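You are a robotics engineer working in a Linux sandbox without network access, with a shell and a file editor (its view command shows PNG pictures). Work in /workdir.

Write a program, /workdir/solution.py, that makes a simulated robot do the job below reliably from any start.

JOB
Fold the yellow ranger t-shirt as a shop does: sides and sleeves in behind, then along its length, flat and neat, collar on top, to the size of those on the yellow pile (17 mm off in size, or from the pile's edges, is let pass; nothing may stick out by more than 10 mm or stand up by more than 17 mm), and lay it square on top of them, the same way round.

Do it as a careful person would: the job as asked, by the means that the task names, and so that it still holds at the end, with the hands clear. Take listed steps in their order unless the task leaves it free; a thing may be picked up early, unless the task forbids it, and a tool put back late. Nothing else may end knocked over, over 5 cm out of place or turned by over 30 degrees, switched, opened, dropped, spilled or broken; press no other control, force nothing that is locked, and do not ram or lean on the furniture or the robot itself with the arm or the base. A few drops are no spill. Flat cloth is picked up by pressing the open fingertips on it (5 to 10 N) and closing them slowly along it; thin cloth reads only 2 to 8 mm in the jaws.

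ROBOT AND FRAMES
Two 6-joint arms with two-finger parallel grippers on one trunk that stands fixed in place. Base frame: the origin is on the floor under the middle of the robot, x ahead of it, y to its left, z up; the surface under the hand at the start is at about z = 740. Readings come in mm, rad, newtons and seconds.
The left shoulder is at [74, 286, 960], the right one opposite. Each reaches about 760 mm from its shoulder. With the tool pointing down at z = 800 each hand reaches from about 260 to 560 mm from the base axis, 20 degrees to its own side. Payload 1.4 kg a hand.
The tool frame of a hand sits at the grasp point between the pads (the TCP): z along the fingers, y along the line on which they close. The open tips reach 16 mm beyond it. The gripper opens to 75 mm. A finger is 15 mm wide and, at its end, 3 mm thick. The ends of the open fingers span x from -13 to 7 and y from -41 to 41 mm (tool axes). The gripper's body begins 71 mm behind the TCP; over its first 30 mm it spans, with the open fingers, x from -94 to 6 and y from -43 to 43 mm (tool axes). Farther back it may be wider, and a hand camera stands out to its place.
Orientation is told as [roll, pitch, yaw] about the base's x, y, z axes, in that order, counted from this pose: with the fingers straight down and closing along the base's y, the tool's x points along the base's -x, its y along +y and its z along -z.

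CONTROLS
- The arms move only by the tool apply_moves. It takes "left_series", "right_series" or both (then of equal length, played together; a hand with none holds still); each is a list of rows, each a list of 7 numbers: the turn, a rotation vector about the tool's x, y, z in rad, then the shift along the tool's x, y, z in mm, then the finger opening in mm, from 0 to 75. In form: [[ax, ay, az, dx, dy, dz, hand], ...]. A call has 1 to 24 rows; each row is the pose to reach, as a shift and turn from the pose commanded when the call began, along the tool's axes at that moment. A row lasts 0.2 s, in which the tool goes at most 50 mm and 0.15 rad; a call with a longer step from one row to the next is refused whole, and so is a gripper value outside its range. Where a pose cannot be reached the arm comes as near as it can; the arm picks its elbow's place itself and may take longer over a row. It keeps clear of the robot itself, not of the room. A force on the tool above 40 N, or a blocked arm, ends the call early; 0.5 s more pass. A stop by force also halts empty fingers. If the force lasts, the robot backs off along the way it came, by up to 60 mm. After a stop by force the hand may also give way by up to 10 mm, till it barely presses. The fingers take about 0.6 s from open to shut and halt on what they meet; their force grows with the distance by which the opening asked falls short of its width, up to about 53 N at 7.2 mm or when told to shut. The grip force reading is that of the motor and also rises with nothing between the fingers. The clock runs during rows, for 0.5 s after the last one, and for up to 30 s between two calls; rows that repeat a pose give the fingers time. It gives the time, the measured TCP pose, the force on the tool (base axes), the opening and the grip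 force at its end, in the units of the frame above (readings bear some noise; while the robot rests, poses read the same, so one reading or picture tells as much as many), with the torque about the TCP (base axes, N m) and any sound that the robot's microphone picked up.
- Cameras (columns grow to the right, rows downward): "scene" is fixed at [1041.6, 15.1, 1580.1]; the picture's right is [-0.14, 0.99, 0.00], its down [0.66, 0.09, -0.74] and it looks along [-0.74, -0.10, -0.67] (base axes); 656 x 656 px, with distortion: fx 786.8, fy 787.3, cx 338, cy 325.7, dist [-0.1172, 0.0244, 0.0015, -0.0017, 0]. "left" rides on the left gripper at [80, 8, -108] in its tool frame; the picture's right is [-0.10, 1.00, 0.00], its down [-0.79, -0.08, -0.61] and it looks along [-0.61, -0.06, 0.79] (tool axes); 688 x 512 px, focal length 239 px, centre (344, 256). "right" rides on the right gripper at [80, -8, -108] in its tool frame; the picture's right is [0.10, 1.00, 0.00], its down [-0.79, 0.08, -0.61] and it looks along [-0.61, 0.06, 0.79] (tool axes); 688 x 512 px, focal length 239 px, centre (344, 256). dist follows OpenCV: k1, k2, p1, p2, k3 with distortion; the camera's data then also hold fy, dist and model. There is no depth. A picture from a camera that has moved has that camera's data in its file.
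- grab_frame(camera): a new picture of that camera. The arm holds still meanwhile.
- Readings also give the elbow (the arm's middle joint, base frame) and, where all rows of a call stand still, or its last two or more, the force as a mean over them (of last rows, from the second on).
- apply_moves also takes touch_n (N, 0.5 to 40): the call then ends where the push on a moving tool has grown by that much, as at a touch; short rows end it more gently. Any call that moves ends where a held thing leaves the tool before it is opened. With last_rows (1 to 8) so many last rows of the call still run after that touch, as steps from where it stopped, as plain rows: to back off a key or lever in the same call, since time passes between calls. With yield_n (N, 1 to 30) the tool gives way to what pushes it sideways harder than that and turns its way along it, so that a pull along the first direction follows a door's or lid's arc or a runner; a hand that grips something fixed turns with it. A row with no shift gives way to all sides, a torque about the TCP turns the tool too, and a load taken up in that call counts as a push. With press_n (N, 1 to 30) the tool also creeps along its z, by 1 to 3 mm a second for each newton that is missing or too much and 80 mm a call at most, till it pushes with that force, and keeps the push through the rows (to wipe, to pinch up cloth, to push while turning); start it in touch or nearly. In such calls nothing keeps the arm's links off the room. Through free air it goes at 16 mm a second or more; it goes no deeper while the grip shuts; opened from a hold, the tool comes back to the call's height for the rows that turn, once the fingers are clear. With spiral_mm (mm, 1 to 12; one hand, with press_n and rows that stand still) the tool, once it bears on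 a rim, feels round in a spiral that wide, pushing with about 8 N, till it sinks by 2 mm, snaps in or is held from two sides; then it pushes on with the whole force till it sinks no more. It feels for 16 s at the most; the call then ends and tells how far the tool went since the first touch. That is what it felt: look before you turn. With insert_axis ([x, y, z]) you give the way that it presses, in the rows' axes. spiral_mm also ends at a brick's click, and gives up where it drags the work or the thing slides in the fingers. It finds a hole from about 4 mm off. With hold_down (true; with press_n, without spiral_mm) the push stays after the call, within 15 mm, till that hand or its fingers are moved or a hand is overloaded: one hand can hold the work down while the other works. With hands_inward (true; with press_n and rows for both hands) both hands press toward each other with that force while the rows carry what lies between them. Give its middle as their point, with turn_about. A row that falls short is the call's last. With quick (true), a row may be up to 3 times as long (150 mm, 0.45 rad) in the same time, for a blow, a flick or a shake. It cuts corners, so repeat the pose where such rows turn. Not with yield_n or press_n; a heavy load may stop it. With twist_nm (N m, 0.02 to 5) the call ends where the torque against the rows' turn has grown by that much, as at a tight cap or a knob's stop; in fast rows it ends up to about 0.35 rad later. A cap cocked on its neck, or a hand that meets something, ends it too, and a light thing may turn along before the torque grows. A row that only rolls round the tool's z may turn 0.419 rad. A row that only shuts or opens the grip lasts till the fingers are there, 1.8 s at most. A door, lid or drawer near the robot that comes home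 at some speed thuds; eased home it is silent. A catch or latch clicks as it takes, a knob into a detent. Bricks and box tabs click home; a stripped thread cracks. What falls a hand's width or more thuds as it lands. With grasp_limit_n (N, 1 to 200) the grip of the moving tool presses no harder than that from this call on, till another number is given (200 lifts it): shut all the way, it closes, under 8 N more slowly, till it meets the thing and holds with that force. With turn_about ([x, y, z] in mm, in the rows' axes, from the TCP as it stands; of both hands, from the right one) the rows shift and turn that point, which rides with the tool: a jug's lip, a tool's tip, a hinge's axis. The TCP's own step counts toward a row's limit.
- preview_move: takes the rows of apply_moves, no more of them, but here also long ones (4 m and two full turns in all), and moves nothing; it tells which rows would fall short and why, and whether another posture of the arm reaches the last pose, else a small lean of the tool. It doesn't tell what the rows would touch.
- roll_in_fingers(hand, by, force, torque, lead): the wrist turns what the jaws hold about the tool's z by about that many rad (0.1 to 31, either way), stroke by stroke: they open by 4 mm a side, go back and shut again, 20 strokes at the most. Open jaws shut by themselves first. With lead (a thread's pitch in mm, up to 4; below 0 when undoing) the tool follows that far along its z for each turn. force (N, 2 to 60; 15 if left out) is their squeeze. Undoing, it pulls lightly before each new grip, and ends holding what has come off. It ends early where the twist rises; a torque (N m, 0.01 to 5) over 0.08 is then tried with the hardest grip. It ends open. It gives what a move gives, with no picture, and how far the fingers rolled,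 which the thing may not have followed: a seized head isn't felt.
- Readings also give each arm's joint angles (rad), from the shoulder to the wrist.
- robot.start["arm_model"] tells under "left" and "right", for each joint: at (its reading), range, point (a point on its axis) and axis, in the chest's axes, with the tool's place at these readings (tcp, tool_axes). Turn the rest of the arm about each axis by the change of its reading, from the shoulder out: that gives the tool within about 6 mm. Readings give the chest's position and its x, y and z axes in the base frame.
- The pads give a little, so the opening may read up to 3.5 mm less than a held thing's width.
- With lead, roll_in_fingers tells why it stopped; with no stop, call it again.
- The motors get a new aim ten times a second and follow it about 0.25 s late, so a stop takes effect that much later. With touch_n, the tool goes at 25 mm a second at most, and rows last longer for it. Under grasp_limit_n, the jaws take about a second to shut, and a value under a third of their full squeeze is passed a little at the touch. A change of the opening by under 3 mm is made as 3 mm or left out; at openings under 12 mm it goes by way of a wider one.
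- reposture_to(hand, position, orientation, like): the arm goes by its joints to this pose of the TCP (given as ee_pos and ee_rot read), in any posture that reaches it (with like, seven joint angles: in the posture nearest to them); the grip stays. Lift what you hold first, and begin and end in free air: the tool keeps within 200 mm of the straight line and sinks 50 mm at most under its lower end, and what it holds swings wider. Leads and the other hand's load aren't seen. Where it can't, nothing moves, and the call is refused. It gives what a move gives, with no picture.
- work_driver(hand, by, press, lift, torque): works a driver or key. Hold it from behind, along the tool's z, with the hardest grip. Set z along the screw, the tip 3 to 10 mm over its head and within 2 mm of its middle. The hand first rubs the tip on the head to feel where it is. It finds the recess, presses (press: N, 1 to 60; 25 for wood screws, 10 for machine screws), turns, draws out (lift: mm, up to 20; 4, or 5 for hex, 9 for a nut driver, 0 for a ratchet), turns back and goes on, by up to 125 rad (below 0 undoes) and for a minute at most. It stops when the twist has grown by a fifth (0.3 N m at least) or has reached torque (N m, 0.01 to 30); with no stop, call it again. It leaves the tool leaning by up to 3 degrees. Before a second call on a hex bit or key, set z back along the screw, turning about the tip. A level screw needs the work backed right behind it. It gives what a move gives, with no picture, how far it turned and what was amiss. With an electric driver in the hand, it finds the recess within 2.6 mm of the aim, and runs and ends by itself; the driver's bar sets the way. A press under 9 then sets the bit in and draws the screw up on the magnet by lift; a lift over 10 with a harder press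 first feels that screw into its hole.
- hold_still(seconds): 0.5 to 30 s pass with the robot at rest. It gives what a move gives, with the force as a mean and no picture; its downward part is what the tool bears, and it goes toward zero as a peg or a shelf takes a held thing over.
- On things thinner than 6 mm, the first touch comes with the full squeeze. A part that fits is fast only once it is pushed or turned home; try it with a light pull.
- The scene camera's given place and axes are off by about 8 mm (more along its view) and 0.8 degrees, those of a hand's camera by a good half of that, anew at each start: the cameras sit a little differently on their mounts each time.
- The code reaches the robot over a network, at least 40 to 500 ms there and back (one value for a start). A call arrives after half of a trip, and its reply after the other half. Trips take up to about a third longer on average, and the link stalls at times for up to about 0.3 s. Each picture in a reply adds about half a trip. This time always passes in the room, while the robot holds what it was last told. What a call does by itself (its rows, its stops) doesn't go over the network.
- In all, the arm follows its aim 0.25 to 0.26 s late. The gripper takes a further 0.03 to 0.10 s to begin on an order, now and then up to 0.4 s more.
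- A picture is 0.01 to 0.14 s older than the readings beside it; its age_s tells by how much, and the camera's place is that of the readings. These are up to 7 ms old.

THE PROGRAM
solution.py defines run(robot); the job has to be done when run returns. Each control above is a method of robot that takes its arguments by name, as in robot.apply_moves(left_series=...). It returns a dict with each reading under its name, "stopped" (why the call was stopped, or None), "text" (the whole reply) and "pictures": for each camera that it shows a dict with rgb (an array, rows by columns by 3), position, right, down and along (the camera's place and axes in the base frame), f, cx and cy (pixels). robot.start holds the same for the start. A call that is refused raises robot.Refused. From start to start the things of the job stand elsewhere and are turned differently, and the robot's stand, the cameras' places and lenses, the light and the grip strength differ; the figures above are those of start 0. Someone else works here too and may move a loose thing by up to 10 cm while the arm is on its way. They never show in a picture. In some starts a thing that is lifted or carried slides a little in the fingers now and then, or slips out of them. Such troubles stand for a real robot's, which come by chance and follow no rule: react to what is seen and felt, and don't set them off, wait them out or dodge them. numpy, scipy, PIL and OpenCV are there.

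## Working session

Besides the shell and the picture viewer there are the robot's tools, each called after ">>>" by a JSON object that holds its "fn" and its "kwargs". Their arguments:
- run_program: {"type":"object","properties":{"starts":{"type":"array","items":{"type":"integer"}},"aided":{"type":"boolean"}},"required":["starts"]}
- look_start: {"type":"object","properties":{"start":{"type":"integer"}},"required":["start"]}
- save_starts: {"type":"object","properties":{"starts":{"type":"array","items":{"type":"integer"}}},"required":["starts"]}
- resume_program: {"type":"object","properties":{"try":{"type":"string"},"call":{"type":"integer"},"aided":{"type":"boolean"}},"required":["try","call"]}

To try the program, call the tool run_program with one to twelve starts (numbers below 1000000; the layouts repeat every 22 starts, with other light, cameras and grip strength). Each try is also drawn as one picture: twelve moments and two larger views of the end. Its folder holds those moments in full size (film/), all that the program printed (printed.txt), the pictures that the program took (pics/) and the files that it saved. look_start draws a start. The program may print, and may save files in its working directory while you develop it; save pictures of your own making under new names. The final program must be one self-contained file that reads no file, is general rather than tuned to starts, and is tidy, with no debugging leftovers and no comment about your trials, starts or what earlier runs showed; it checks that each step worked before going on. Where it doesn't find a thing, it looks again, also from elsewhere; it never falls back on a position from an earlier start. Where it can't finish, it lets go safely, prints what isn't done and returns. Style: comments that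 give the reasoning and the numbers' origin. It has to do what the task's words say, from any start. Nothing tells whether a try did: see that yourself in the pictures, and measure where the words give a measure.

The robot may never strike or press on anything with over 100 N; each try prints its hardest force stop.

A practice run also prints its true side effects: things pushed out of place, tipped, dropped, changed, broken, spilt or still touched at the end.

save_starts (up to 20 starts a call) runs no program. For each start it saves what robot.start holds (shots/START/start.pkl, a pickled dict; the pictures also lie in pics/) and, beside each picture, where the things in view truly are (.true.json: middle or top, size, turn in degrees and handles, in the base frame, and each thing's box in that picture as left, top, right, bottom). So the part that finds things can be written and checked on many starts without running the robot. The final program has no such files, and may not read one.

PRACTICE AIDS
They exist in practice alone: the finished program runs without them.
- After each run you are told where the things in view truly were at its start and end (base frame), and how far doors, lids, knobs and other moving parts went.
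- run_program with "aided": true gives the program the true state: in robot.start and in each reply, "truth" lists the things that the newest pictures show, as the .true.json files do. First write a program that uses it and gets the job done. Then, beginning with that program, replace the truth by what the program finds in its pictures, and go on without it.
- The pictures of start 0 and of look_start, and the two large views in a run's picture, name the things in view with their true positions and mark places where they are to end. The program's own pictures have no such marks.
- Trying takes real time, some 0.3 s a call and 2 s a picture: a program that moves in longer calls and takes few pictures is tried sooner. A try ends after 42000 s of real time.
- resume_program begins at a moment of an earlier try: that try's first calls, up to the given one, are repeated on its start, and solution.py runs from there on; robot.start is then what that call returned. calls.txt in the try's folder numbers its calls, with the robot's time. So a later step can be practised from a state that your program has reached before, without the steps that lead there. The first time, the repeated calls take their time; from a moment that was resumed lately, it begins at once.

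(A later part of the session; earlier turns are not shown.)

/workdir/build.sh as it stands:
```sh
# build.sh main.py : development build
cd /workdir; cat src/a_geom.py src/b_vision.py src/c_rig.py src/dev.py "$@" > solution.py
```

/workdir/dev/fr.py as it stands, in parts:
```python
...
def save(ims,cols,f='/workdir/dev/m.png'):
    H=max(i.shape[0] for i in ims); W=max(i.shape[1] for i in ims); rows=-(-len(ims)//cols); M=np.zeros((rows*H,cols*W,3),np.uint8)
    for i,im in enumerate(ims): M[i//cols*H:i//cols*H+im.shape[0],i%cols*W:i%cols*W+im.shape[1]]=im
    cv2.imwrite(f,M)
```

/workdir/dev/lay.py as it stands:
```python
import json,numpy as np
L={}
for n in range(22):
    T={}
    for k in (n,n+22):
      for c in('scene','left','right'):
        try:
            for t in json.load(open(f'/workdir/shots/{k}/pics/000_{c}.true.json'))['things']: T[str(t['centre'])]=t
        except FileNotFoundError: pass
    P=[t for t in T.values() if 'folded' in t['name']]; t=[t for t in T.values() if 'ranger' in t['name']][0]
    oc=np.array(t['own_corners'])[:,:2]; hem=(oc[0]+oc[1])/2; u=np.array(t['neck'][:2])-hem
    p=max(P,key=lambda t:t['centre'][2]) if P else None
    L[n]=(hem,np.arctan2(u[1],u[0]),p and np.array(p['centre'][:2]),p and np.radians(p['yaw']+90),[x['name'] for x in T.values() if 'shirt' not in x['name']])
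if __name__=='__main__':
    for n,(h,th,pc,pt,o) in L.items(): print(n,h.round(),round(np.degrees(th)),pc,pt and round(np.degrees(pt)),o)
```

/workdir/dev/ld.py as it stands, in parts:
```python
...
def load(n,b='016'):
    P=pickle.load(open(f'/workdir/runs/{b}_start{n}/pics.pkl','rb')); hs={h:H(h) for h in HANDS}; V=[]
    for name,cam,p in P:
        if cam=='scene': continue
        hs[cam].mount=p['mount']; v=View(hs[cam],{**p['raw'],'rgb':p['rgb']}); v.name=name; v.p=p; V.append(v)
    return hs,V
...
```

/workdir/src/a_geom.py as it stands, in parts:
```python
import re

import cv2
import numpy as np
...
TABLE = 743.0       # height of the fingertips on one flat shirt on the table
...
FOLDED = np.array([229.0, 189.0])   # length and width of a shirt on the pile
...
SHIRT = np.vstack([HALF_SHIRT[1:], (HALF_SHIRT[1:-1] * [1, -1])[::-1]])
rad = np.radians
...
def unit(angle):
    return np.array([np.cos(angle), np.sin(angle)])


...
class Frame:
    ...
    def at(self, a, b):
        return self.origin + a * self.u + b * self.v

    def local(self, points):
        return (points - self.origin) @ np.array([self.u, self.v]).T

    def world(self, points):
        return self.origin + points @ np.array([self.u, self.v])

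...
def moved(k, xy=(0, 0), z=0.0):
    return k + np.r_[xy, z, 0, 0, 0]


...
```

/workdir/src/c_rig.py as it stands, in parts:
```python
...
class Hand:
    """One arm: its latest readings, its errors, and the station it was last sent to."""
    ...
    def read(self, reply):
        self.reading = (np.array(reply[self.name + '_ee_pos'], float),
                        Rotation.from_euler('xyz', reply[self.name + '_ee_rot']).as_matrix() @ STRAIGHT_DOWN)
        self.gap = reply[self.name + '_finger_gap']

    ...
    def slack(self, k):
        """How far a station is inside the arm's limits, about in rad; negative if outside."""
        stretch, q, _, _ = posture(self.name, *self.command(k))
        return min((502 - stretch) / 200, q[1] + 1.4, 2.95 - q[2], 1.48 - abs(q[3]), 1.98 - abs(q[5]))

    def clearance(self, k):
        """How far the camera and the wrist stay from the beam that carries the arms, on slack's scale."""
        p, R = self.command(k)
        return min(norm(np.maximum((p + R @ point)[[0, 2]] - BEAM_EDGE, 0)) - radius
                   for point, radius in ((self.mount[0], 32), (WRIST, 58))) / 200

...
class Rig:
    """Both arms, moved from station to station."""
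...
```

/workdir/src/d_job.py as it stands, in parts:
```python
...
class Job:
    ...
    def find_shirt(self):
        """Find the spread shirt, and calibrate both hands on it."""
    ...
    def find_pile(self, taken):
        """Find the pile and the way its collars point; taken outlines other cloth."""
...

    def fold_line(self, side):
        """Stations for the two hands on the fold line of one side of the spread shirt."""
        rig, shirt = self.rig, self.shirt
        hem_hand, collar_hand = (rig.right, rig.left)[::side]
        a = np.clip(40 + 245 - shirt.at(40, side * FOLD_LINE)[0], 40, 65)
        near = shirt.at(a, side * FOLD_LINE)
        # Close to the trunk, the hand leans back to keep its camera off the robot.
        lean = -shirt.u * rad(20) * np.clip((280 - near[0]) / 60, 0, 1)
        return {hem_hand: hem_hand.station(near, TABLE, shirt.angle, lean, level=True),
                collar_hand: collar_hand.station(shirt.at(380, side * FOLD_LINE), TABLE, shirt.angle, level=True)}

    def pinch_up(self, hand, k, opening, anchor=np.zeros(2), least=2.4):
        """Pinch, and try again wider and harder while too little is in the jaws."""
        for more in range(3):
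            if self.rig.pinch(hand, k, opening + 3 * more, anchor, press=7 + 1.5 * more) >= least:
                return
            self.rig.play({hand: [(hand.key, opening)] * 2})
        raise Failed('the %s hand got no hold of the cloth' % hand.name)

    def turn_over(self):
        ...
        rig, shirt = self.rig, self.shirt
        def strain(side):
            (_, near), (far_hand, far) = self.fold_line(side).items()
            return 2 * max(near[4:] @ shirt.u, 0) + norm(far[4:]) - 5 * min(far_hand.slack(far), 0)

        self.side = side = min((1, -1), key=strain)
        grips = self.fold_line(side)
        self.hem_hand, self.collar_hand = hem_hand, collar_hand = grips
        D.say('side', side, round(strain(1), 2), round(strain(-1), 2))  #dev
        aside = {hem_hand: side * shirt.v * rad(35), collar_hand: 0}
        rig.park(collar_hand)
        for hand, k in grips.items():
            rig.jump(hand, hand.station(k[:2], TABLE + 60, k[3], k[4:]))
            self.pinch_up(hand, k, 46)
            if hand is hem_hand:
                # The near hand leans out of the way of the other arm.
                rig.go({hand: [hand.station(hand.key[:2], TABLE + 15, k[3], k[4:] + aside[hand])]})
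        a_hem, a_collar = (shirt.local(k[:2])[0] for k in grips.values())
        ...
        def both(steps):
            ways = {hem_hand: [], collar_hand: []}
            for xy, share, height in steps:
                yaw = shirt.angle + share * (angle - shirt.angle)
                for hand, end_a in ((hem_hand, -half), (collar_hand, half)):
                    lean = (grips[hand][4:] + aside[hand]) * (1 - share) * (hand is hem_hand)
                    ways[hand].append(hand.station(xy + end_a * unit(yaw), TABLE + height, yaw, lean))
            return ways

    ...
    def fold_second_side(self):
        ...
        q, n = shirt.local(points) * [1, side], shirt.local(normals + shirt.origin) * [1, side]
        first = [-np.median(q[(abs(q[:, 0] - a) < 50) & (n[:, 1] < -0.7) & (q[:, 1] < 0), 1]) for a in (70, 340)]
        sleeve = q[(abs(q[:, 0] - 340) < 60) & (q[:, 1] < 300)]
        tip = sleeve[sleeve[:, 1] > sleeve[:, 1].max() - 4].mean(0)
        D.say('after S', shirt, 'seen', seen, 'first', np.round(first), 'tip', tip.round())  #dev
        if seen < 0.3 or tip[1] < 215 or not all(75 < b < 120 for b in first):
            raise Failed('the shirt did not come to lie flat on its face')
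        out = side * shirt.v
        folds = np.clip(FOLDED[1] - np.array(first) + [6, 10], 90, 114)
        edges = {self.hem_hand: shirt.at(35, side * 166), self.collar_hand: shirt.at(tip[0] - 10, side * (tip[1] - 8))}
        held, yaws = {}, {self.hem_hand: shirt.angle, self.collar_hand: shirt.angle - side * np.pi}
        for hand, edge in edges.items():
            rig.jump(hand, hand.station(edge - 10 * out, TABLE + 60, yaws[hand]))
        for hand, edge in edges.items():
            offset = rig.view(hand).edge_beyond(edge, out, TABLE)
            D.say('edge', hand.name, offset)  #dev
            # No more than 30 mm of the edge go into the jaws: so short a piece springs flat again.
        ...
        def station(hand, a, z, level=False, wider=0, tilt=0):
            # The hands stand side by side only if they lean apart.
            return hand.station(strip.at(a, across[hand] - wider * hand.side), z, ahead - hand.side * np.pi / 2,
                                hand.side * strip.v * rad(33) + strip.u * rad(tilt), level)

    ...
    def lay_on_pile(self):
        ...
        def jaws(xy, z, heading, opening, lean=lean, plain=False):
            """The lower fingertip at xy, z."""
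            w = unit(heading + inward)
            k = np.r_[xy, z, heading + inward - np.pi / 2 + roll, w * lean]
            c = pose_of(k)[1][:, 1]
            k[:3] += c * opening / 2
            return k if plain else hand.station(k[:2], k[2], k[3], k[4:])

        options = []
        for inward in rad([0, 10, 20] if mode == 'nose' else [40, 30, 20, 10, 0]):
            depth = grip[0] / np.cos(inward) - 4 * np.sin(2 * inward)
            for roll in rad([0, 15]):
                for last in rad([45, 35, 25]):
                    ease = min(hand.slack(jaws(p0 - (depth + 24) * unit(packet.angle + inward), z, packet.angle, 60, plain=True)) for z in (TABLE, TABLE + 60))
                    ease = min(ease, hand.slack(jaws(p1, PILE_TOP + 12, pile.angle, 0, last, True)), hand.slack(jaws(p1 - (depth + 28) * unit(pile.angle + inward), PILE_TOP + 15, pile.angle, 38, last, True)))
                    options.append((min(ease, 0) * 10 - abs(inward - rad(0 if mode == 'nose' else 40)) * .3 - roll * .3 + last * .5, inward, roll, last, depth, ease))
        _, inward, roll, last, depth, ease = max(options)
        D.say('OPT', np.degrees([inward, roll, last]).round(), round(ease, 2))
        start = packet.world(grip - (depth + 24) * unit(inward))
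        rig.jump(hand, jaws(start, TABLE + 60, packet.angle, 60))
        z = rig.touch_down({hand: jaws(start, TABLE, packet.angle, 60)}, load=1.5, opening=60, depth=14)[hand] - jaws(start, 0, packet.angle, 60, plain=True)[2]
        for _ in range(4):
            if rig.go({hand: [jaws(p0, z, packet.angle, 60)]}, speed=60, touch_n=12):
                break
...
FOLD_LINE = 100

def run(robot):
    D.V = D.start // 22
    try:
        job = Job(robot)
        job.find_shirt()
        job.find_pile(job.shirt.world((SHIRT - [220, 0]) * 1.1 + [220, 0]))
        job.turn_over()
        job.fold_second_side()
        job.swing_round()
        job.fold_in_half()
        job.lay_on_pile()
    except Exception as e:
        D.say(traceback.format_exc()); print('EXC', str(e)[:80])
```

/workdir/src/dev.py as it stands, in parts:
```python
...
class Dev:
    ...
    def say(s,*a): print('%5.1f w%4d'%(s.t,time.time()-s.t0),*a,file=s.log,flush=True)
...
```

```bash
cd /workdir; python3 - <<'E'
s=open('src/d_job.py').read()
i=s.index("    def fold_line(self, side):"); j=s.index("    def pinch_up(")
s=s[:i]+'''    def fold_line(self, side):
        """The least awkward grips on one side's fold line: their strain, side, and a station for each hand."""
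        rig, shirt = self.rig, self.shirt
        total, grips = 0, {}
        # Each hand grips as near its end of the line, as square to it and as upright as it can.
        for hand, places in zip((rig.right, rig.left)[::side], ((40, 50, 60, 70), (380, 365, 350, 335))):
            options = []
            for a, twist, lean in product(places, rad([0, 15, 30]), rad(np.arange(-24, 41, 4))):
                yaw = shirt.angle + side * twist
                k = np.r_[shirt.at(a, side * FOLD_LINE), TABLE, yaw, lean * unit(yaw)]
                beyond = -min(0, hand.slack(k), hand.clearance(moved(k, z=-25)))
                options.append((abs(a - places[0]) / 100 + twist + 2 * lean**2 + 20 * beyond, k))
            strain, grips[hand] = min(options, key=lambda option: option[0])
            total += strain
        return total, side, grips

'''+s[j:]
i=s.index("        def strain(side):"); j=s.index("        aside = {hem_hand")
s=s[:i]+'''        _, side, grips = min(map(self.fold_line, (1, -1)))
        self.side = side
        self.hem_hand, self.collar_hand = hem_hand, collar_hand = grips
        D.say('side', side, [(shirt.local(k[:2]).round(), np.degrees(k[3:]).round()) for k in grips.values()])  #dev
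'''+s[j:]
s=s.replace("ways[hand].append(hand.station(xy + end_a * unit(yaw), TABLE + height, yaw, lean))","ways[hand].append(hand.station(xy + end_a * unit(yaw), TABLE + height,\n                                                   grips[hand][3] + yaw - shirt.angle, lean))")
i=s.index("def run(robot):")
s=s[:i]+'''def run(robot):
    D.V = D.start // 22
    try:
        job, done = D.resume(robot)
        if not job:
            job = Job(robot)
            job.find_shirt()
            job.find_pile(job.shirt.world((SHIRT - [220, 0]) * 1.1 + [220, 0]))
        for step in ('turn_over', 'fold_second_side', 'swing_round', 'fold_in_half', 'lay_on_pile')[done:]:
            D.save(job, step)
            getattr(job, step)()
    except Exception as e:
        D.say(traceback.format_exc()); print('EXC', str(e)[:80])
'''
s=s.replace("folds = np.clip(FOLDED[1] - np.array(first) + [6, 10], 90, 114)","folds = np.clip(FOLDED[1] - np.array(first) + [3, 6], 88, 114)")
s=s.replace("options.append((min(ease, 0) * 10","ease = min(ease, hand.clearance(jaws(p0 - (depth + 24) * unit(packet.angle + inward), TABLE - 10, packet.angle, 60, plain=True)))\n                    options.append((min(ease, 0) * 10")
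open('src/d_job.py','w').write(s)
s=open('src/a_geom.py').read()
s=s.replace("import re\n","import re\nfrom itertools import product\n",1)
open('src/a_geom.py','w').write(s)
s=open('src/dev.py').read()
s=s.replace("D=Dev()",'''    def save(s,job,step):
        F=lambda f:(type(f).__name__,dict(f.__dict__)); d={k:(('F',)+F(v) if isinstance(v,Frame) else ('H',v.name) if isinstance(v,Hand) else ('V',v)) for k,v in job.__dict__.items() if k not in('rig','views','first_views')}
        pickle.dump((d,[dict(h.__dict__) for h in job.rig.hands],s.t),open('state_%s.pkl'%step,'wb')); s.say('STATE',step)
    def resume(s,robot):
        if not RESUME: return None,0
        d,hs,t=pickle.load(open('/workdir/runs/%s/state_%s.pkl'%RESUME[:2],'rb')); job=Job.__new__(Job); rig=job.rig=Rig.__new__(Rig); rig.robot=robot; rig.reply=robot.start; rig.hands=[]
        for x in hs: h=Hand.__new__(Hand); h.__dict__=x; rig.hands.append(h)
        rig.left,rig.right=rig.hands; job.views=job.first_views=[]; s.V=RESUME[2]
        for k,v in d.items():
            if v[0]=='F': C=globals()[v[1]]; x=C.__new__(C); x.__dict__=v[2]
            else: x=getattr(rig,v[1]) if v[0]=='H' else v[1]
            setattr(job,k,x)
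        return job,['turn_over','fold_second_side','swing_round','fold_in_half','lay_on_pile'].index(RESUME[1])
RESUME=None
D=Dev()''')
open('src/dev.py','w').write(s)
E
bash build.sh src/d_job.py; python3 - <<'E'
# V, layout
for V,l in ((150,16),(151,21),(152,10),(153,14),(154,7),(155,19),(156,6),(157,2),(158,12),(159,4),(160,8),(161,13)): print(22*V+l,end=' ')
E
python3 dev/fake.py 3316 3343 3354 3380 3395 3429 3438 3456 3488 3502 3528 3555; tail -3 /tmp/dry_start3316/log.txt
```

```text
3316 3343 3354 3380 3395 3429 3438 3456 3488 3502 3528 3555 -- 3316 t 162 ['135 MODE kite 45 0', '135 OPT [40.  0. 45.] 0.01']
-- 3343 t 165 ['137 MODE trail 45 60', '137 OPT [40.  0. 45.] 0.12']
-- 3354 t 165 ['137 MODE nose 40 0', '137 OPT [20.  0. 45.] 0.04']
-- 3380 t 163 ['136 MODE kite 60 0', '136 OPT [40.  0. 45.] 0.06']
-- 3395 t 166 ['136 MODE trail 60 100', '136 OPT [40.  0. 45.] 0.01']
-- 3429 t 167 ['40. r -0.1 s [ 696. -165.  782.] [-5. 36. -3.]', '137 MODE kite 45 0', '137 OPT [40.  0. 45.] 0.13']
-- 3438 t 165 ['137 MODE kite 45 0', '137 OPT [40.  0. 45.] 0.13']
-- 3456 t 165 ['135 MODE trail 45 60', '135 OPT [40.  0. 45.] 0.12']
-- 3488 t 164 ['137 MODE nose 40 0', '137 OPT [20.  0. 45.] 0.04']
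-- 3502 t 163 ['135 MODE kite 60 0', '135 OPT [40.  0. 45.] 0.01']
-- 3528 t 164 ['136 MODE trail 60 100', '136 OPT [40.  0. 45.] 0.01']
-- 3555 t 163 ['136 MODE kite 45 0', '136 OPT [40.  0. 45.] 0.01']
159.8 w   3 lay_on_pile/jump | r 372,-413,1021 e 0,0,0 F 0,1,0 g 38.0  
161.0 w   3 run/lay_on_pile | r 372,-413,1021 e 0,0,0 F 0,1,0 g 75.0  
162.5 w   3 lay_on_pile/jump | r 409,-363,965 e 0,0,0 F 0,1,0 g 75.0  
```

>>> {"fn": "run_program", "kwargs": {"starts": [3316,3343,3354,3380,3395,3429,3438,3456,3488,3502,3528,3555], "aided": true}}

```text
start 3316: the program ran to its end; ended at 173 s after 139 calls; force stops 0; side effects: none; picture: runs/020_start3316/film.png
truly, at the start (base frame, mm): yellow ranger t-shirt middle [479.0, 128.0, 742.0], its own corners (two of the hem, then the upper outer ends) [[221.0, 250.0, 742.0], [282.0, -78.0, 742.0], [637.0, -99.0, 743.0], [546.0, 397.0, 743.0]], the middle of its top edge [678.0, 165.0, 742.0], 100% lying open; folded yellow t-shirt middle [401.0, -419.0, 792.0], turned -96.0 degrees; folded yellow t-shirt middle [411.0, -425.0, 771.0], turned -95.0 degrees; folded yellow t-shirt middle [405.0, -421.0, 750.0], turned -98.0 degrees
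truly, at the end (base frame, mm): yellow ranger t-shirt middle [393.0, -379.0, 806.0], its own corners (two of the hem, then the upper outer ends) [[484.0, -306.0, 742.0], [466.0, -404.0, 808.0], [372.0, -386.0, 818.0], [413.0, -269.0, 741.0]], the middle of its top edge [477.0, -406.0, 804.0], 30% lying open; folded yellow t-shirt middle [401.0, -419.0, 792.0], turned -96.0 degrees; folded yellow t-shirt middle [411.0, -425.0, 771.0], turned -95.0 degrees; folded yellow t-shirt middle [405.0, -421.0, 750.0], turned -98.0 degrees

start 3343: the program ran to its end; ended at 177 s after 127 calls; force stops 0; side effects: none; picture: runs/020_start3343/film.png
truly, at the start (base frame, mm): yellow ranger t-shirt middle [414.0, 74.0, 742.0], its own corners (two of the hem, then the upper outer ends) [[174.0, 228.0, 742.0], [192.0, -104.0, 742.0], [542.0, -172.0, 743.0], [515.0, 332.0, 743.0]], the middle of its top edge [617.0, 85.0, 742.0], 100% lying open; folded yellow t-shirt middle [362.0, -335.0, 792.0], turned -99.0 degrees; folded yellow t-shirt middle [371.0, -344.0, 771.0], turned -98.0 degrees; folded yellow t-shirt middle [366.0, -339.0, 750.0], turned -100.0 degrees
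truly, at the end (base frame, mm): yellow ranger t-shirt middle [496.0, 39.0, 752.0], its own corners (two of the hem, then the upper outer ends) [[594.0, 48.0, 750.0], [599.0, -2.0, 747.0], [518.0, 89.0, 762.0], [483.0, 8.0, 745.0]], the middle of its top edge [589.0, 36.0, 755.0], 27% lying open; folded yellow t-shirt middle [366.0, -339.0, 750.0], turned -100.0 degrees; folded yellow t-shirt middle [362.0, -335.0, 792.0], turned -99.0 degrees; folded yellow t-shirt middle [371.0, -344.0, 771.0], turned -98.0 degrees
EXC scoop

start 3354: the program ran to its end; ended at 182 s after 149 calls; force stops 0; side effects: none; picture: runs/020_start3354/film.png
truly, at the start (base frame, mm): yellow ranger t-shirt middle [539.0, -111.0, 742.0], its own corners (two of the hem, then the upper outer ends) [[341.0, 94.0, 742.0], [282.0, -234.0, 742.0], [607.0, -380.0, 743.0], [697.0, 117.0, 743.0]], the middle of its top edge [739.0, -147.0, 742.0], 100% lying open; folded yellow t-shirt middle [392.0, -473.0, 792.0], turned -105.0 degrees; folded yellow t-shirt middle [400.0, -482.0, 771.0], turned -104.0 degrees; folded yellow t-shirt middle [395.0, -473.0, 750.0], turned -107.0 degrees
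truly, at the end (base frame, mm): yellow ranger t-shirt middle [405.0, -473.0, 823.0], its own corners (two of the hem, then the upper outer ends) [[444.0, -376.0, 796.0], [493.0, -466.0, 809.0], [452.0, -425.0, 824.0], [425.0, -491.0, 820.0]], the middle of its top edge [492.0, -488.0, 822.0], 22% lying open; folded yellow t-shirt middle [392.0, -473.0, 792.0], turned -105.0 degrees; folded yellow t-shirt middle [400.0, -482.0, 771.0], turned -104.0 degrees; folded yellow t-shirt middle [395.0, -473.0, 750.0], turned -107.0 degrees

start 3380: the program ran to its end; ended at 176 s after 147 calls; force stops 0; side effects: none; picture: runs/020_start3380/film.png
truly, at the start (base frame, mm): yellow ranger t-shirt middle [537.0, 94.0, 742.0], its own corners (two of the hem, then the upper outer ends) [[278.0, 213.0, 742.0], [342.0, -114.0, 742.0], [698.0, -132.0, 743.0], [601.0, 364.0, 743.0]], the middle of its top edge [736.0, 133.0, 742.0], 100% lying open; folded yellow t-shirt middle [400.0, -286.0, 792.0], turned -84.0 degrees; folded yellow t-shirt middle [412.0, -282.0, 771.0], turned -83.0 degrees; folded yellow t-shirt middle [406.0, -279.0, 750.0], turned -86.0 degrees
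truly, at the end (base frame, mm): yellow ranger t-shirt middle [394.0, -249.0, 807.0], its own corners (two of the hem, then the upper outer ends) [[451.0, -137.0, 742.0], [475.0, -305.0, 808.0], [436.0, -250.0, 819.0], [365.0, -101.0, 741.0]], the middle of its top edge [476.0, -233.0, 809.0], 30% lying open; folded yellow t-shirt middle [400.0, -286.0, 792.0], turned -84.0 degrees; folded yellow t-shirt middle [412.0, -282.0, 771.0], turned -83.0 degrees; folded yellow t-shirt middle [406.0, -279.0, 750.0], turned -86.0 degrees

start 3395: the program ran to its end; ended at 199 s after 138 calls; force stops 0; side effects: none; picture: runs/020_start3395/film.png
truly, at the start (base frame, mm): yellow ranger t-shirt middle [519.0, -52.0, 742.0], its own corners (two of the hem, then the upper outer ends) [[252.0, 50.0, 742.0], [338.0, -272.0, 742.0], [694.0, -266.0, 743.0], [565.0, 222.0, 743.0]], the middle of its top edge [715.0, 0.0, 742.0], 100% lying open; folded yellow t-shirt middle [412.0, -484.0, 792.0], turned -102.0 degrees; folded yellow t-shirt middle [421.0, -495.0, 771.0], turned -101.0 degrees; folded yellow t-shirt middle [416.0, -487.0, 750.0], turned -103.0 degrees
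truly, at the end (base frame, mm): yellow ranger t-shirt middle [430.0, -468.0, 813.0], its own corners (two of the hem, then the upper outer ends) [[541.0, -419.0, 801.0], [521.0, -504.0, 816.0], [434.0, -448.0, 814.0], [462.0, -513.0, 822.0]], the middle of its top edge [533.0, -484.0, 809.0], 27% lying open; folded yellow t-shirt middle [412.0, -484.0, 792.0], turned -102.0 degrees; folded yellow t-shirt middle [416.0, -487.0, 750.0], turned -103.0 degrees

start 3429: the program ran to its end; ended at 190 s after 143 calls; force stops 0; side effects: none; picture: runs/020_start3429/film.png
truly, at the start (base frame, mm): yellow ranger t-shirt middle [541.0, -52.0, 742.0], its own corners (two of the hem, then the upper outer ends) [[324.0, 134.0, 742.0], [296.0, -198.0, 742.0], [634.0, -313.0, 743.0], [676.0, 190.0, 743.0]], the middle of its top edge [743.0, -69.0, 742.0], 100% lying open
truly, at the end (base frame, mm): yellow ranger t-shirt middle [455.0, 38.0, 753.0], its own corners (two of the hem, then the upper outer ends) [[548.0, 63.0, 749.0], [550.0, 0.0, 747.0], [477.0, 87.0, 754.0], [456.0, 39.0, 752.0]], the middle of its top edge [566.0, 30.0, 746.0], 28% lying open
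EXC scoop

start 3438: the program ran to its end; ended at 228 s after 149 calls; force stops 0; side effects: none; picture: runs/020_start3438/film.png
truly, at the start (base frame, mm): yellow ranger t-shirt middle [406.0, 2.0, 742.0], its own corners (two of the hem, then the upper outer ends) [[170.0, 161.0, 742.0], [180.0, -172.0, 742.0], [529.0, -247.0, 743.0], [513.0, 258.0, 743.0]], the middle of its top edge [609.0, 8.0, 742.0], 100% lying open; folded yellow t-shirt middle [380.0, -442.0, 792.0], turned -113.0 degrees; folded yellow t-shirt middle [387.0, -446.0, 771.0], turned -112.0 degrees; folded yellow t-shirt middle [383.0, -437.0, 750.0], turned -114.0 degrees
truly, at the end (base frame, mm): yellow ranger t-shirt middle [384.0, -418.0, 812.0], its own corners (two of the hem, then the upper outer ends) [[456.0, -357.0, 742.0], [459.0, -473.0, 813.0], [414.0, -386.0, 829.0], [454.0, -280.0, 743.0]], the middle of its top edge [460.0, -460.0, 812.0], 29% lying open; folded yellow t-shirt middle [380.0, -442.0, 792.0], turned -113.0 degrees; folded yellow t-shirt middle [387.0, -446.0, 771.0], turned -112.0 degrees; folded yellow t-shirt middle [383.0, -437.0, 750.0], turned -114.0 degrees

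start 3456: the program ran to its end; ended at 170 s after 136 calls; force stops 0; side effects: none; picture: runs/020_start3456/film.png
truly, at the start (base frame, mm): yellow ranger t-shirt middle [412.0, -39.0, 742.0], its own corners (two of the hem, then the upper outer ends) [[198.0, 150.0, 742.0], [165.0, -182.0, 742.0], [501.0, -301.0, 743.0], [551.0, 201.0, 743.0]], the middle of its top edge [614.0, -59.0, 742.0], 100% lying open; folded yellow t-shirt middle [347.0, -488.0, 792.0], turned -115.0 degrees; folded yellow t-shirt middle [354.0, -491.0, 771.0], turned -114.0 degrees; folded yellow t-shirt middle [351.0, -482.0, 750.0], turned -117.0 degrees
truly, at the end (base frame, mm): yellow ranger t-shirt middle [350.0, -490.0, 813.0], its own corners (two of the hem, then the upper outer ends) [[471.0, -505.0, 809.0], [421.0, -572.0, 811.0], [350.0, -454.0, 807.0], [347.0, -554.0, 817.0]], the middle of its top edge [446.0, -536.0, 809.0], 29% lying open; folded yellow t-shirt middle [346.0, -489.0, 792.0], turned -117.0 degrees; folded yellow t-shirt middle [354.0, -491.0, 771.0], turned -114.0 degrees; folded yellow t-shirt middle [351.0, -482.0, 750.0], turned -117.0 degrees

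start 3488: the program ran to its end; ended at 165 s after 138 calls; force stops 0; side effects: none; picture: runs/020_start3488/film.png
truly, at the start (base frame, mm): yellow ranger t-shirt middle [429.0, 110.0, 742.0], its own corners (two of the hem, then the upper outer ends) [[207.0, 289.0, 742.0], [189.0, -43.0, 742.0], [530.0, -148.0, 743.0], [557.0, 356.0, 743.0]], the middle of its top edge [632.0, 99.0, 742.0], 100% lying open; folded yellow t-shirt middle [441.0, -367.0, 792.0], turned -95.0 degrees; folded yellow t-shirt middle [452.0, -372.0, 771.0], turned -94.0 degrees; folded yellow t-shirt middle [446.0, -368.0, 750.0], turned -96.0 degrees
truly, at the end (base frame, mm): yellow ranger t-shirt middle [457.0, -360.0, 825.0], its own corners (two of the hem, then the upper outer ends) [[467.0, -262.0, 779.0], [554.0, -312.0, 805.0], [463.0, -322.0, 821.0], [482.0, -364.0, 826.0]], the middle of its top edge [556.0, -356.0, 854.0], 22% lying open; folded yellow t-shirt middle [441.0, -367.0, 792.0], turned -95.0 degrees; folded yellow t-shirt middle [452.0, -372.0, 771.0], turned -94.0 degrees; folded yellow t-shirt middle [446.0, -368.0, 750.0], turned -96.0 degrees

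start 3502: the program ran to its end; ended at 187 s after 139 calls; force stops 0; side effects: none; picture: runs/020_start3502/film.png
truly, at the start (base frame, mm): yellow ranger t-shirt middle [421.0, -91.0, 742.0], its own corners (two of the hem, then the upper outer ends) [[186.0, 70.0, 742.0], [193.0, -263.0, 742.0], [541.0, -341.0, 743.0], [530.0, 164.0, 743.0]], the middle of its top edge [624.0, -87.0, 742.0], 100% lying open; folded yellow t-shirt middle [298.0, -412.0, 792.0], turned -92.0 degrees; folded yellow t-shirt middle [308.0, -415.0, 771.0], turned -91.0 degrees; folded yellow t-shirt middle [302.0, -411.0, 750.0], turned -94.0 degrees
truly, at the end (base frame, mm): yellow ranger t-shirt middle [299.0, -378.0, 804.0], its own corners (two of the hem, then the upper outer ends) [[409.0, -287.0, 742.0], [380.0, -452.0, 814.0], [332.0, -378.0, 817.0], [291.0, -218.0, 741.0]], the middle of its top edge [391.0, -387.0, 817.0], 33% lying open; folded yellow t-shirt middle [298.0, -412.0, 792.0], turned -92.0 degrees; folded yellow t-shirt middle [308.0, -415.0, 771.0], turned -91.0 degrees; folded yellow t-shirt middle [302.0, -411.0, 750.0], turned -94.0 degrees

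start 3528: the program ran to its end; ended at 122 s after 99 calls; force stops 0; side effects: ranger tee is still touched; picture: runs/020_start3528/film.png
truly, at the start (base frame, mm): yellow ranger t-shirt middle [492.0, 52.0, 742.0], its own corners (two of the hem, then the upper outer ends) [[241.0, 187.0, 742.0], [284.0, -144.0, 742.0], [639.0, -184.0, 743.0], [573.0, 317.0, 743.0]], the middle of its top edge [693.0, 78.0, 742.0], 100% lying open; folded yellow t-shirt middle [352.0, -470.0, 792.0], turned -85.0 degrees; folded yellow t-shirt middle [364.0, -466.0, 771.0], turned -84.0 degrees; folded yellow t-shirt middle [358.0, -464.0, 750.0], turned -86.0 degrees
truly, at the end (base frame, mm): yellow ranger t-shirt middle [439.0, -42.0, 747.0], its own corners (two of the hem, then the upper outer ends) [[665.0, 20.0, 748.0], [665.0, -63.0, 759.0], [334.0, -14.0, 757.0], [332.0, -111.0, 745.0]], the middle of its top edge [248.0, -47.0, 745.0], 53% lying open
EXC row 1 steps farther than a row can; nothing moved

start 3555: the program ran to its end; ended at 196 s after 139 calls; force stops 0; side effects: none; picture: runs/020_start3555/film.png
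truly, at the start (base frame, mm): yellow ranger t-shirt middle [496.0, 13.0, 742.0], its own corners (two of the hem, then the upper outer ends) [[237.0, 132.0, 742.0], [301.0, -195.0, 742.0], [657.0, -213.0, 743.0], [560.0, 283.0, 743.0]], the middle of its top edge [695.0, 52.0, 742.0], 100% lying open; folded yellow t-shirt middle [450.0, -385.0, 792.0], turned -91.0 degrees; folded yellow t-shirt middle [461.0, -387.0, 771.0], turned -90.0 degrees; folded yellow t-shirt middle [454.0, -383.0, 750.0], turned -93.0 degrees
truly, at the end (base frame, mm): yellow ranger t-shirt middle [449.0, -357.0, 804.0], its own corners (two of the hem, then the upper outer ends) [[549.0, -286.0, 747.0], [524.0, -392.0, 819.0], [461.0, -348.0, 814.0], [467.0, -225.0, 741.0]], the middle of its top edge [543.0, -382.0, 804.0], 32% lying open; folded yellow t-shirt middle [450.0, -385.0, 792.0], turned -91.0 degrees; folded yellow t-shirt middle [461.0, -387.0, 771.0], turned -90.0 degrees; folded yellow t-shirt middle [454.0, -383.0, 750.0], turned -93.0 degrees
```

```bash
cd /workdir; cat dev/st.py dev/crop.py; for s in 3316 3343 3354 3380 3395 3429 3438 3456 3488 3502 3528 3555; do echo "== $s"; grep -h "after S\| strip \|packet\|HVAR\|MODE\|OPT\|PINCH\|drawn\|TRUE H\|TRUE end " runs/020_start$s/log.txt | sed -E 's/^ *[0-9.]+ w *[0-9]+ //; s/PINCH (.).* op ([0-9]+) gap/P\1\2/; s/ c \[.*//' | tr '\n' ';' | cut -c1-700; echo; done
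```

```text
import sys; sys.path.insert(0,'/workdir/dev')
from ortho import *
# st.py batch cols res x0 x1 y0 y1 z names(comma, name:cam) starts...
b,cols,res=sys.argv[1],int(sys.argv[2]),float(sys.argv[3]); x0,x1,y0,y1,z=map(float,sys.argv[4:9]); ims=[]
for s in sys.argv[10:]:
    P=pickle.load(open(f'/workdir/runs/{b}_start{s}/pics.pkl','rb'))
    for n in sys.argv[9].split(','):
        n,c=n.split(':'); q=[p for name,cam_,p in P if name==n and cam_[0]==c]
        im=ortho(q[-1],z,(x0,x1),(y0,y1),res) if q else np.zeros((int(np.ceil((x1-x0)/res)),int(np.ceil((y1-y0)/res)),3),np.uint8)
        cv2.putText(im,f'{s} {n}',(3,14),0,0.5,(0,0,255),1); ims.append(im)
H,W=ims[0].shape[:2]; rows=-(-len(ims)//cols); M=np.zeros((rows*H,cols*W,3),np.uint8)
for i,im in enumerate(ims): M[i//cols*H:i//cols*H+H,i%cols*W:i%cols*W+W]=im
cv2.imwrite('/workdir/dev/m.png',M)
import sys,pickle,numpy as np,cv2,glob
# crop.py batch cols x0 x1 y0 y1 scale start:name[:cam] ...
b,cols=sys.argv[1],int(sys.argv[2]); x0,x1,y0,y1=map(int,sys.argv[3:7]); sc=float(sys.argv[7]); ims=[]
for a in sys.argv[8:]:
    s,n,*c=a.split(':'); P=pickle.load(open(f'/workdir/runs/{b}_start{s}/pics.pkl','rb'))
    for name,cam,p in P:
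        if name.startswith(n) and (not c or cam==c[0]):
            im=cv2.resize(p['rgb'][y0:y1,x0:x1,::-1],None,fx=sc,fy=sc,interpolation=cv2.INTER_CUBIC if sc>1 else cv2.INTER_AREA).copy()
            cv2.putText(im,f'{s} {name} {cam[0]}',(3,14),0,0.5,(0,0,255),1); ims.append(im)
H=max(i.shape[0] for i in ims); W=max(i.shape[1] for i in ims); rows=-(-len(ims)//cols); M=np.zeros((rows*H,cols*W,3),np.uint8)
for i,im in enumerate(ims): M[i//cols*H:i//cols*H+im.shape[0],i%cols*W:i%cols*W+im.shape[1]]=im
cv2.imwrite('/workdir/dev/m.png',M)
== 3316
Pr46 4.2;Pl46 3.8;after S (459,-212 76.8) seen 0.4902745995423341 first [77. 79.] tip [334. 253.];Pr40 2.6;Pl40 2.9;strip (441,-207 77.3) 421 x 191 [(95, -100), (96, -97), (85, -91)];strip (674,-30 183.0) 427 x 188 [(95, -100), (95, -94), (89, -90)];HVAR 28 26 170 50 120 16 25 20;Pl40 3.2;Pr40 3.2;drawn [-42.72614446655521, -50.8117708625466];packet (356,-65 5.0) 208 x 202;TRUE H top 784.0;MODE kite 45 0;OPT [40.  0. 45.] 0.1;Pr60 7.7;TRUE end top 849.0;

== 3343
Pl46 3.6;Pr46 4.0;after S (456,265 -77.4) seen 0.4948512585812357 first [99. 80.] tip [337. 254.];Pl40 3.6;Pr40 3.1;strip (454,260 -80.0) 422 x 185 [(95, -92), (93, -96), (92, -91)];strip (683,19 -185.2) 431 x 186 [(94, -85), (93, -94), (93, -91)];HVAR 28 20 150 50 90 18 25 20;Pl40 2.5;Pr40 3.6;drawn [-25.551594020039154, -29.789744954596543];packet (410,52 -10.3) 200 x 197;TRUE H top 785.0;MODE trail 45 60;OPT [40.  0. 45.] 0.19;

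== 3354
Pl46 3.7;Pr46 3.0;after S (448,231 -75.0) seen 0.4662471395881007 first [99. 77.] tip [334. 255.];Pl40 3.0;Pr40 2.3;strip (445,226 -77.5) 427 x 183 [(101, -85), (91, -96), (91, -87)];strip (674,21 -185.2) 430 x 184 [(88, -91), (94, -92), (90, -92)];HVAR 28 26 150 50 90 20 35 10;Pl40 0.0;Pl43 3.4;Pr40 3.6;drawn [-42.214944390327204, -33.099754665735496];packet (387,70 -14.4) 203 x 200;TRUE H top 781.0;MODE nose 40 0;OPT [20. 15. 45.] -0.04;Pr60 3.7;TRUE end top 856.0;

== 3380
Pr46 2.7;Pl46 4.1;after S (449,-113 77.1) seen 0.5091533180778032 first [93. 85.] tip [328. 251.];Pr40 2.7;Pl40 3.1;strip (438,-114 77.6) 426 x 198 [(98, -101), (100, -98), (92, -94)];strip (680,69 182.8) 428 x 193 [(98, -101), (98, -97), (93, -94)];HVAR 28 20 170 40 120 22 30 20;Pl40 2.4;Pr40 1.0;Pr43 3.7;drawn [-26.572602473286125, -28.738647639793925];packet (378,57 0.7) 204 x 210;TRUE H top 777.0;MODE kite 60 0;OPT [40.  0. 45.] 0.22;Pr60 7.8;TRUE end top 846.0;

== 3395
Pr46 3.6;Pl46 3.3;after S (451,-203 76.1) seen 0.4856979405034325 first [97. 90.] tip [326. 251.];Pr40 2.7;Pl40 3.0;strip (449,-207 78.0) 423 x 198 [(99, -102), (98, -99), (92, -86)];strip (682,-17 185.7) 428 x 193 [(98, -101), (98, -97), (93, -91)];HVAR 30 22 130 50 70 16 25 12;Pl42 1.8;Pr42 3.9;drawn [-21.240242768026366, -17.823532015946604];packet (393,-53 5.9) 206 x 202;TRUE H top 780.0;MODE trail 60 100;OPT [40.  0. 45.] 0.41;Pr60 6.3;TRUE end top 840.0;

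== 3429
Pl46 3.5;Pr46 4.5;after S (453,233 -77.7) seen 0.4302059496567506 first [103.  86.] tip [305. 238.];Pl40 2.6;Pr40 2.6;strip (456,228 -80.5) 428 x 187 [(97, -95), (93, -96), (89, -90)];strip (678,18 -184.7) 434 x 187 [(92, -93), (94, -94), (91, -93)];HVAR 28 26 170 50 120 16 25 20;Pl40 0.0;Pl43 0.0;Pl46 1.9;Pr40 4.2;drawn [-58.881177636621345, -53.346043733615005];packet (363,50 -6.7) 207 x 199;TRUE H top 778.0;MODE kite 45 0;OPT [40.  0. 45.] 0.05;

== 3438
Pl46 3.6;Pr46 4.0;after S (460,225 -78.7) seen 0.5383295194508009 first [94. 84.] tip [333. 255.];Pl40 2.9;Pr40 2.9;strip (448,221 -78.9) 428 x 193 [(103, -97), (97, -98), (95, -94)];strip (680,24 -184.3) 433 x 192 [(101, -97), (95, -96), (95, -94)];HVAR 28 20 150 50 90 18 25 20;Pl40 0.0;Pl43 3.0;Pr40 4.0;drawn [-38.24683687323851, -32.92291926912653];packet (380,55 -8.6) 204 x 205;TRUE H top 780.0;MODE kite 45 0;OPT [40.  0. 45.] 0.09;Pr60 6.8;TRUE end top 850.0;

== 3456
Pr46 2.9;Pl46 4.4;after S (462,-202 78.0) seen 0.4633867276887872 first [88. 89.] tip [335. 253.];Pr40 2.8;Pl40 2.8;strip (447,-202 77.4) 418 x 189 [(98, -102), (93, -95), (87, -93)];strip (688,-13 186.0) 434 x 185 [(100, -101), (93, -94), (89, -90)];HVAR 28 26 150 50 90 20 35 10;Pl40 3.0;Pr40 1.5;drawn [-31.160031176417384, -31.458761259569954];packet (386,-49 1.3) 205 x 199;TRUE H top 776.0;MODE trail 45 60;OPT [40.  0. 45.] 0.18;Pr60 7.6;TRUE end top 836.0;

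== 3488
Pl46 3.4;Pr46 3.7;after S (456,235 -78.2) seen 0.41189931350114417 first [88. 80.] tip [336. 256.];Pl40 2.6;Pr40 2.8;strip (449,229 -79.8) 423 x 192 [(96, -86), (96, -98), (96, -93)];strip (680,17 -185.4) 429 x 193 [(100, -98), (96, -97), (95, -96)];HVAR 28 20 170 40 120 22 30 20;Pl40 2.2;Pr40 2.3;drawn [-39.06330463315527, -43.94124882413257];packet (374,51 -7.1) 201 x 207;TRUE H top 777.0;MODE nose 40 0;OPT [20. 15. 45.] 0.09;Pr60 3.7;TRUE end top 869.0;

== 3502
Pr46 2.9;Pl46 3.2;after S (457,-207 77.2) seen 0.41418764302059496 first [88. 84.] tip [335. 253.];Pr40 2.5;Pl40 2.9;strip (443,-201 77.1) 417 x 197 [(100, -104), (98, -99), (90, -94)];strip (689,-17 186.2) 429 x 190 [(101, -101), (97, -95), (95, -93)];HVAR 30 22 130 50 70 16 25 12;Pl42 3.2;Pr42 2.9;drawn [-27.324496909363614, -21.98773801549222];packet (411,-43 3.2) 201 x 205;TRUE H top 782.0;MODE kite 60 0;OPT [40.  0. 45.] 0.33;Pr60 8.3;TRUE end top 841.0;

== 3528
Pr46 3.8;Pl46 4.3;after S (448,-208 76.5) seen 0.5383295194508009 first [98. 88.] tip [332. 255.];Pr40 2.9;Pl40 3.4;strip (442,-208 77.2) 427 x 195 [(98, -99), (98, -98), (88, -95)];strip (674,-26 183.9) 430 x 188 [(95, -98), (95, -95), (89, -92)];HVAR 28 26 170 50 120 16 25 20;Pl40 3.4;

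== 3555
Pr46 3.8;Pl46 4.2;after S (455,-204 77.4) seen 0.5200228832951945 first [91. 88.] tip [336. 255.];Pr40 3.8;Pl40 2.1;strip (443,-208 77.7) 427 x 192 [(94, -97), (96, -96), (93, -92)];strip (673,-26 183.9) 430 x 187 [(95, -95), (95, -94), (93, -90)];HVAR 28 20 150 50 90 18 25 20;Pl40 2.5;Pr40 1.7;drawn [-24.69570395716338, -25.73584748284935];packet (375,-63 3.5) 207 x 198;TRUE H top 777.0;MODE kite 45 0;OPT [40.  0. 45.] 0.2;Pr60 7.3;TRUE end top 837.0;
```

```bash
cd /workdir; cat dev/fr.py; python3 dev/st.py 020 4 1.0 310 660 -190 190 755 H:r 3316 3343 3354 3380 3395 3429 3438 3456 3488 3502 3555; cp dev/m.png dev/m1.png; python3 dev/crop.py 020 4 130 560 0 400 0.85 3316:end2 3354:end2 3380:end2 3395:end2 3438:end2 3456:end2 3488:end2 3555:end2
```

```text
import sys,pickle,numpy as np,cv2
sys.path.insert(0,'/workdir/dev')
def cam(p):
    u,_,vt=np.linalg.svd(np.array([p['right'],p['down'],p['along']]).T); return np.array(p['position']),u@vt
def inframe(p,o,th,z,ar,br,res=1.0,step=50):
    a,b=np.meshgrid(np.arange(ar[1],ar[0],-res),np.arange(br[1],br[0],-res),indexing='ij'); u=np.array([np.cos(th),np.sin(th)])
    c,R=cam(p); Q=(np.stack([o[0]+a*u[0]-b*u[1],o[1]+a*u[1]+b*u[0],np.full_like(a,z)],-1)-c)@R; w=np.maximum(Q[...,2],1)
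    im=cv2.remap(np.ascontiguousarray(p['rgb'][...,::-1]),(Q[...,0]/w*p['f']+p['cx']).astype(np.float32),(Q[...,1]/w*p['f']+p['cy']).astype(np.float32),cv2.INTER_CUBIC)
    for ga in range(-100,600,step):
        for gb in range(-300,301,step): cv2.drawMarker(im,(int((br[1]-gb)/res),int((ar[1]-ga)/res)),(255,0,0) if ga%100 else (0,0,255),cv2.MARKER_CROSS,5,1)
    return im
def pics(b,s): return pickle.load(open(f'/workdir/runs/{b}_start{s}/pics.pkl','rb'))
def get(P,n,c='right',i=-1): return [p for name,cc,p in P if name==n and cc==c][i]
def save(ims,cols,f='/workdir/dev/m.png'):
    H=max(i.shape[0] for i in ims); W=max(i.shape[1] for i in ims); rows=-(-len(ims)//cols); M=np.zeros((rows*H,cols*W,3),np.uint8)
    for i,im in enumerate(ims): M[i//cols*H:i//cols*H+im.shape[0],i%cols*W:i%cols*W+im.shape[1]]=im
    cv2.imwrite(f,M)
```

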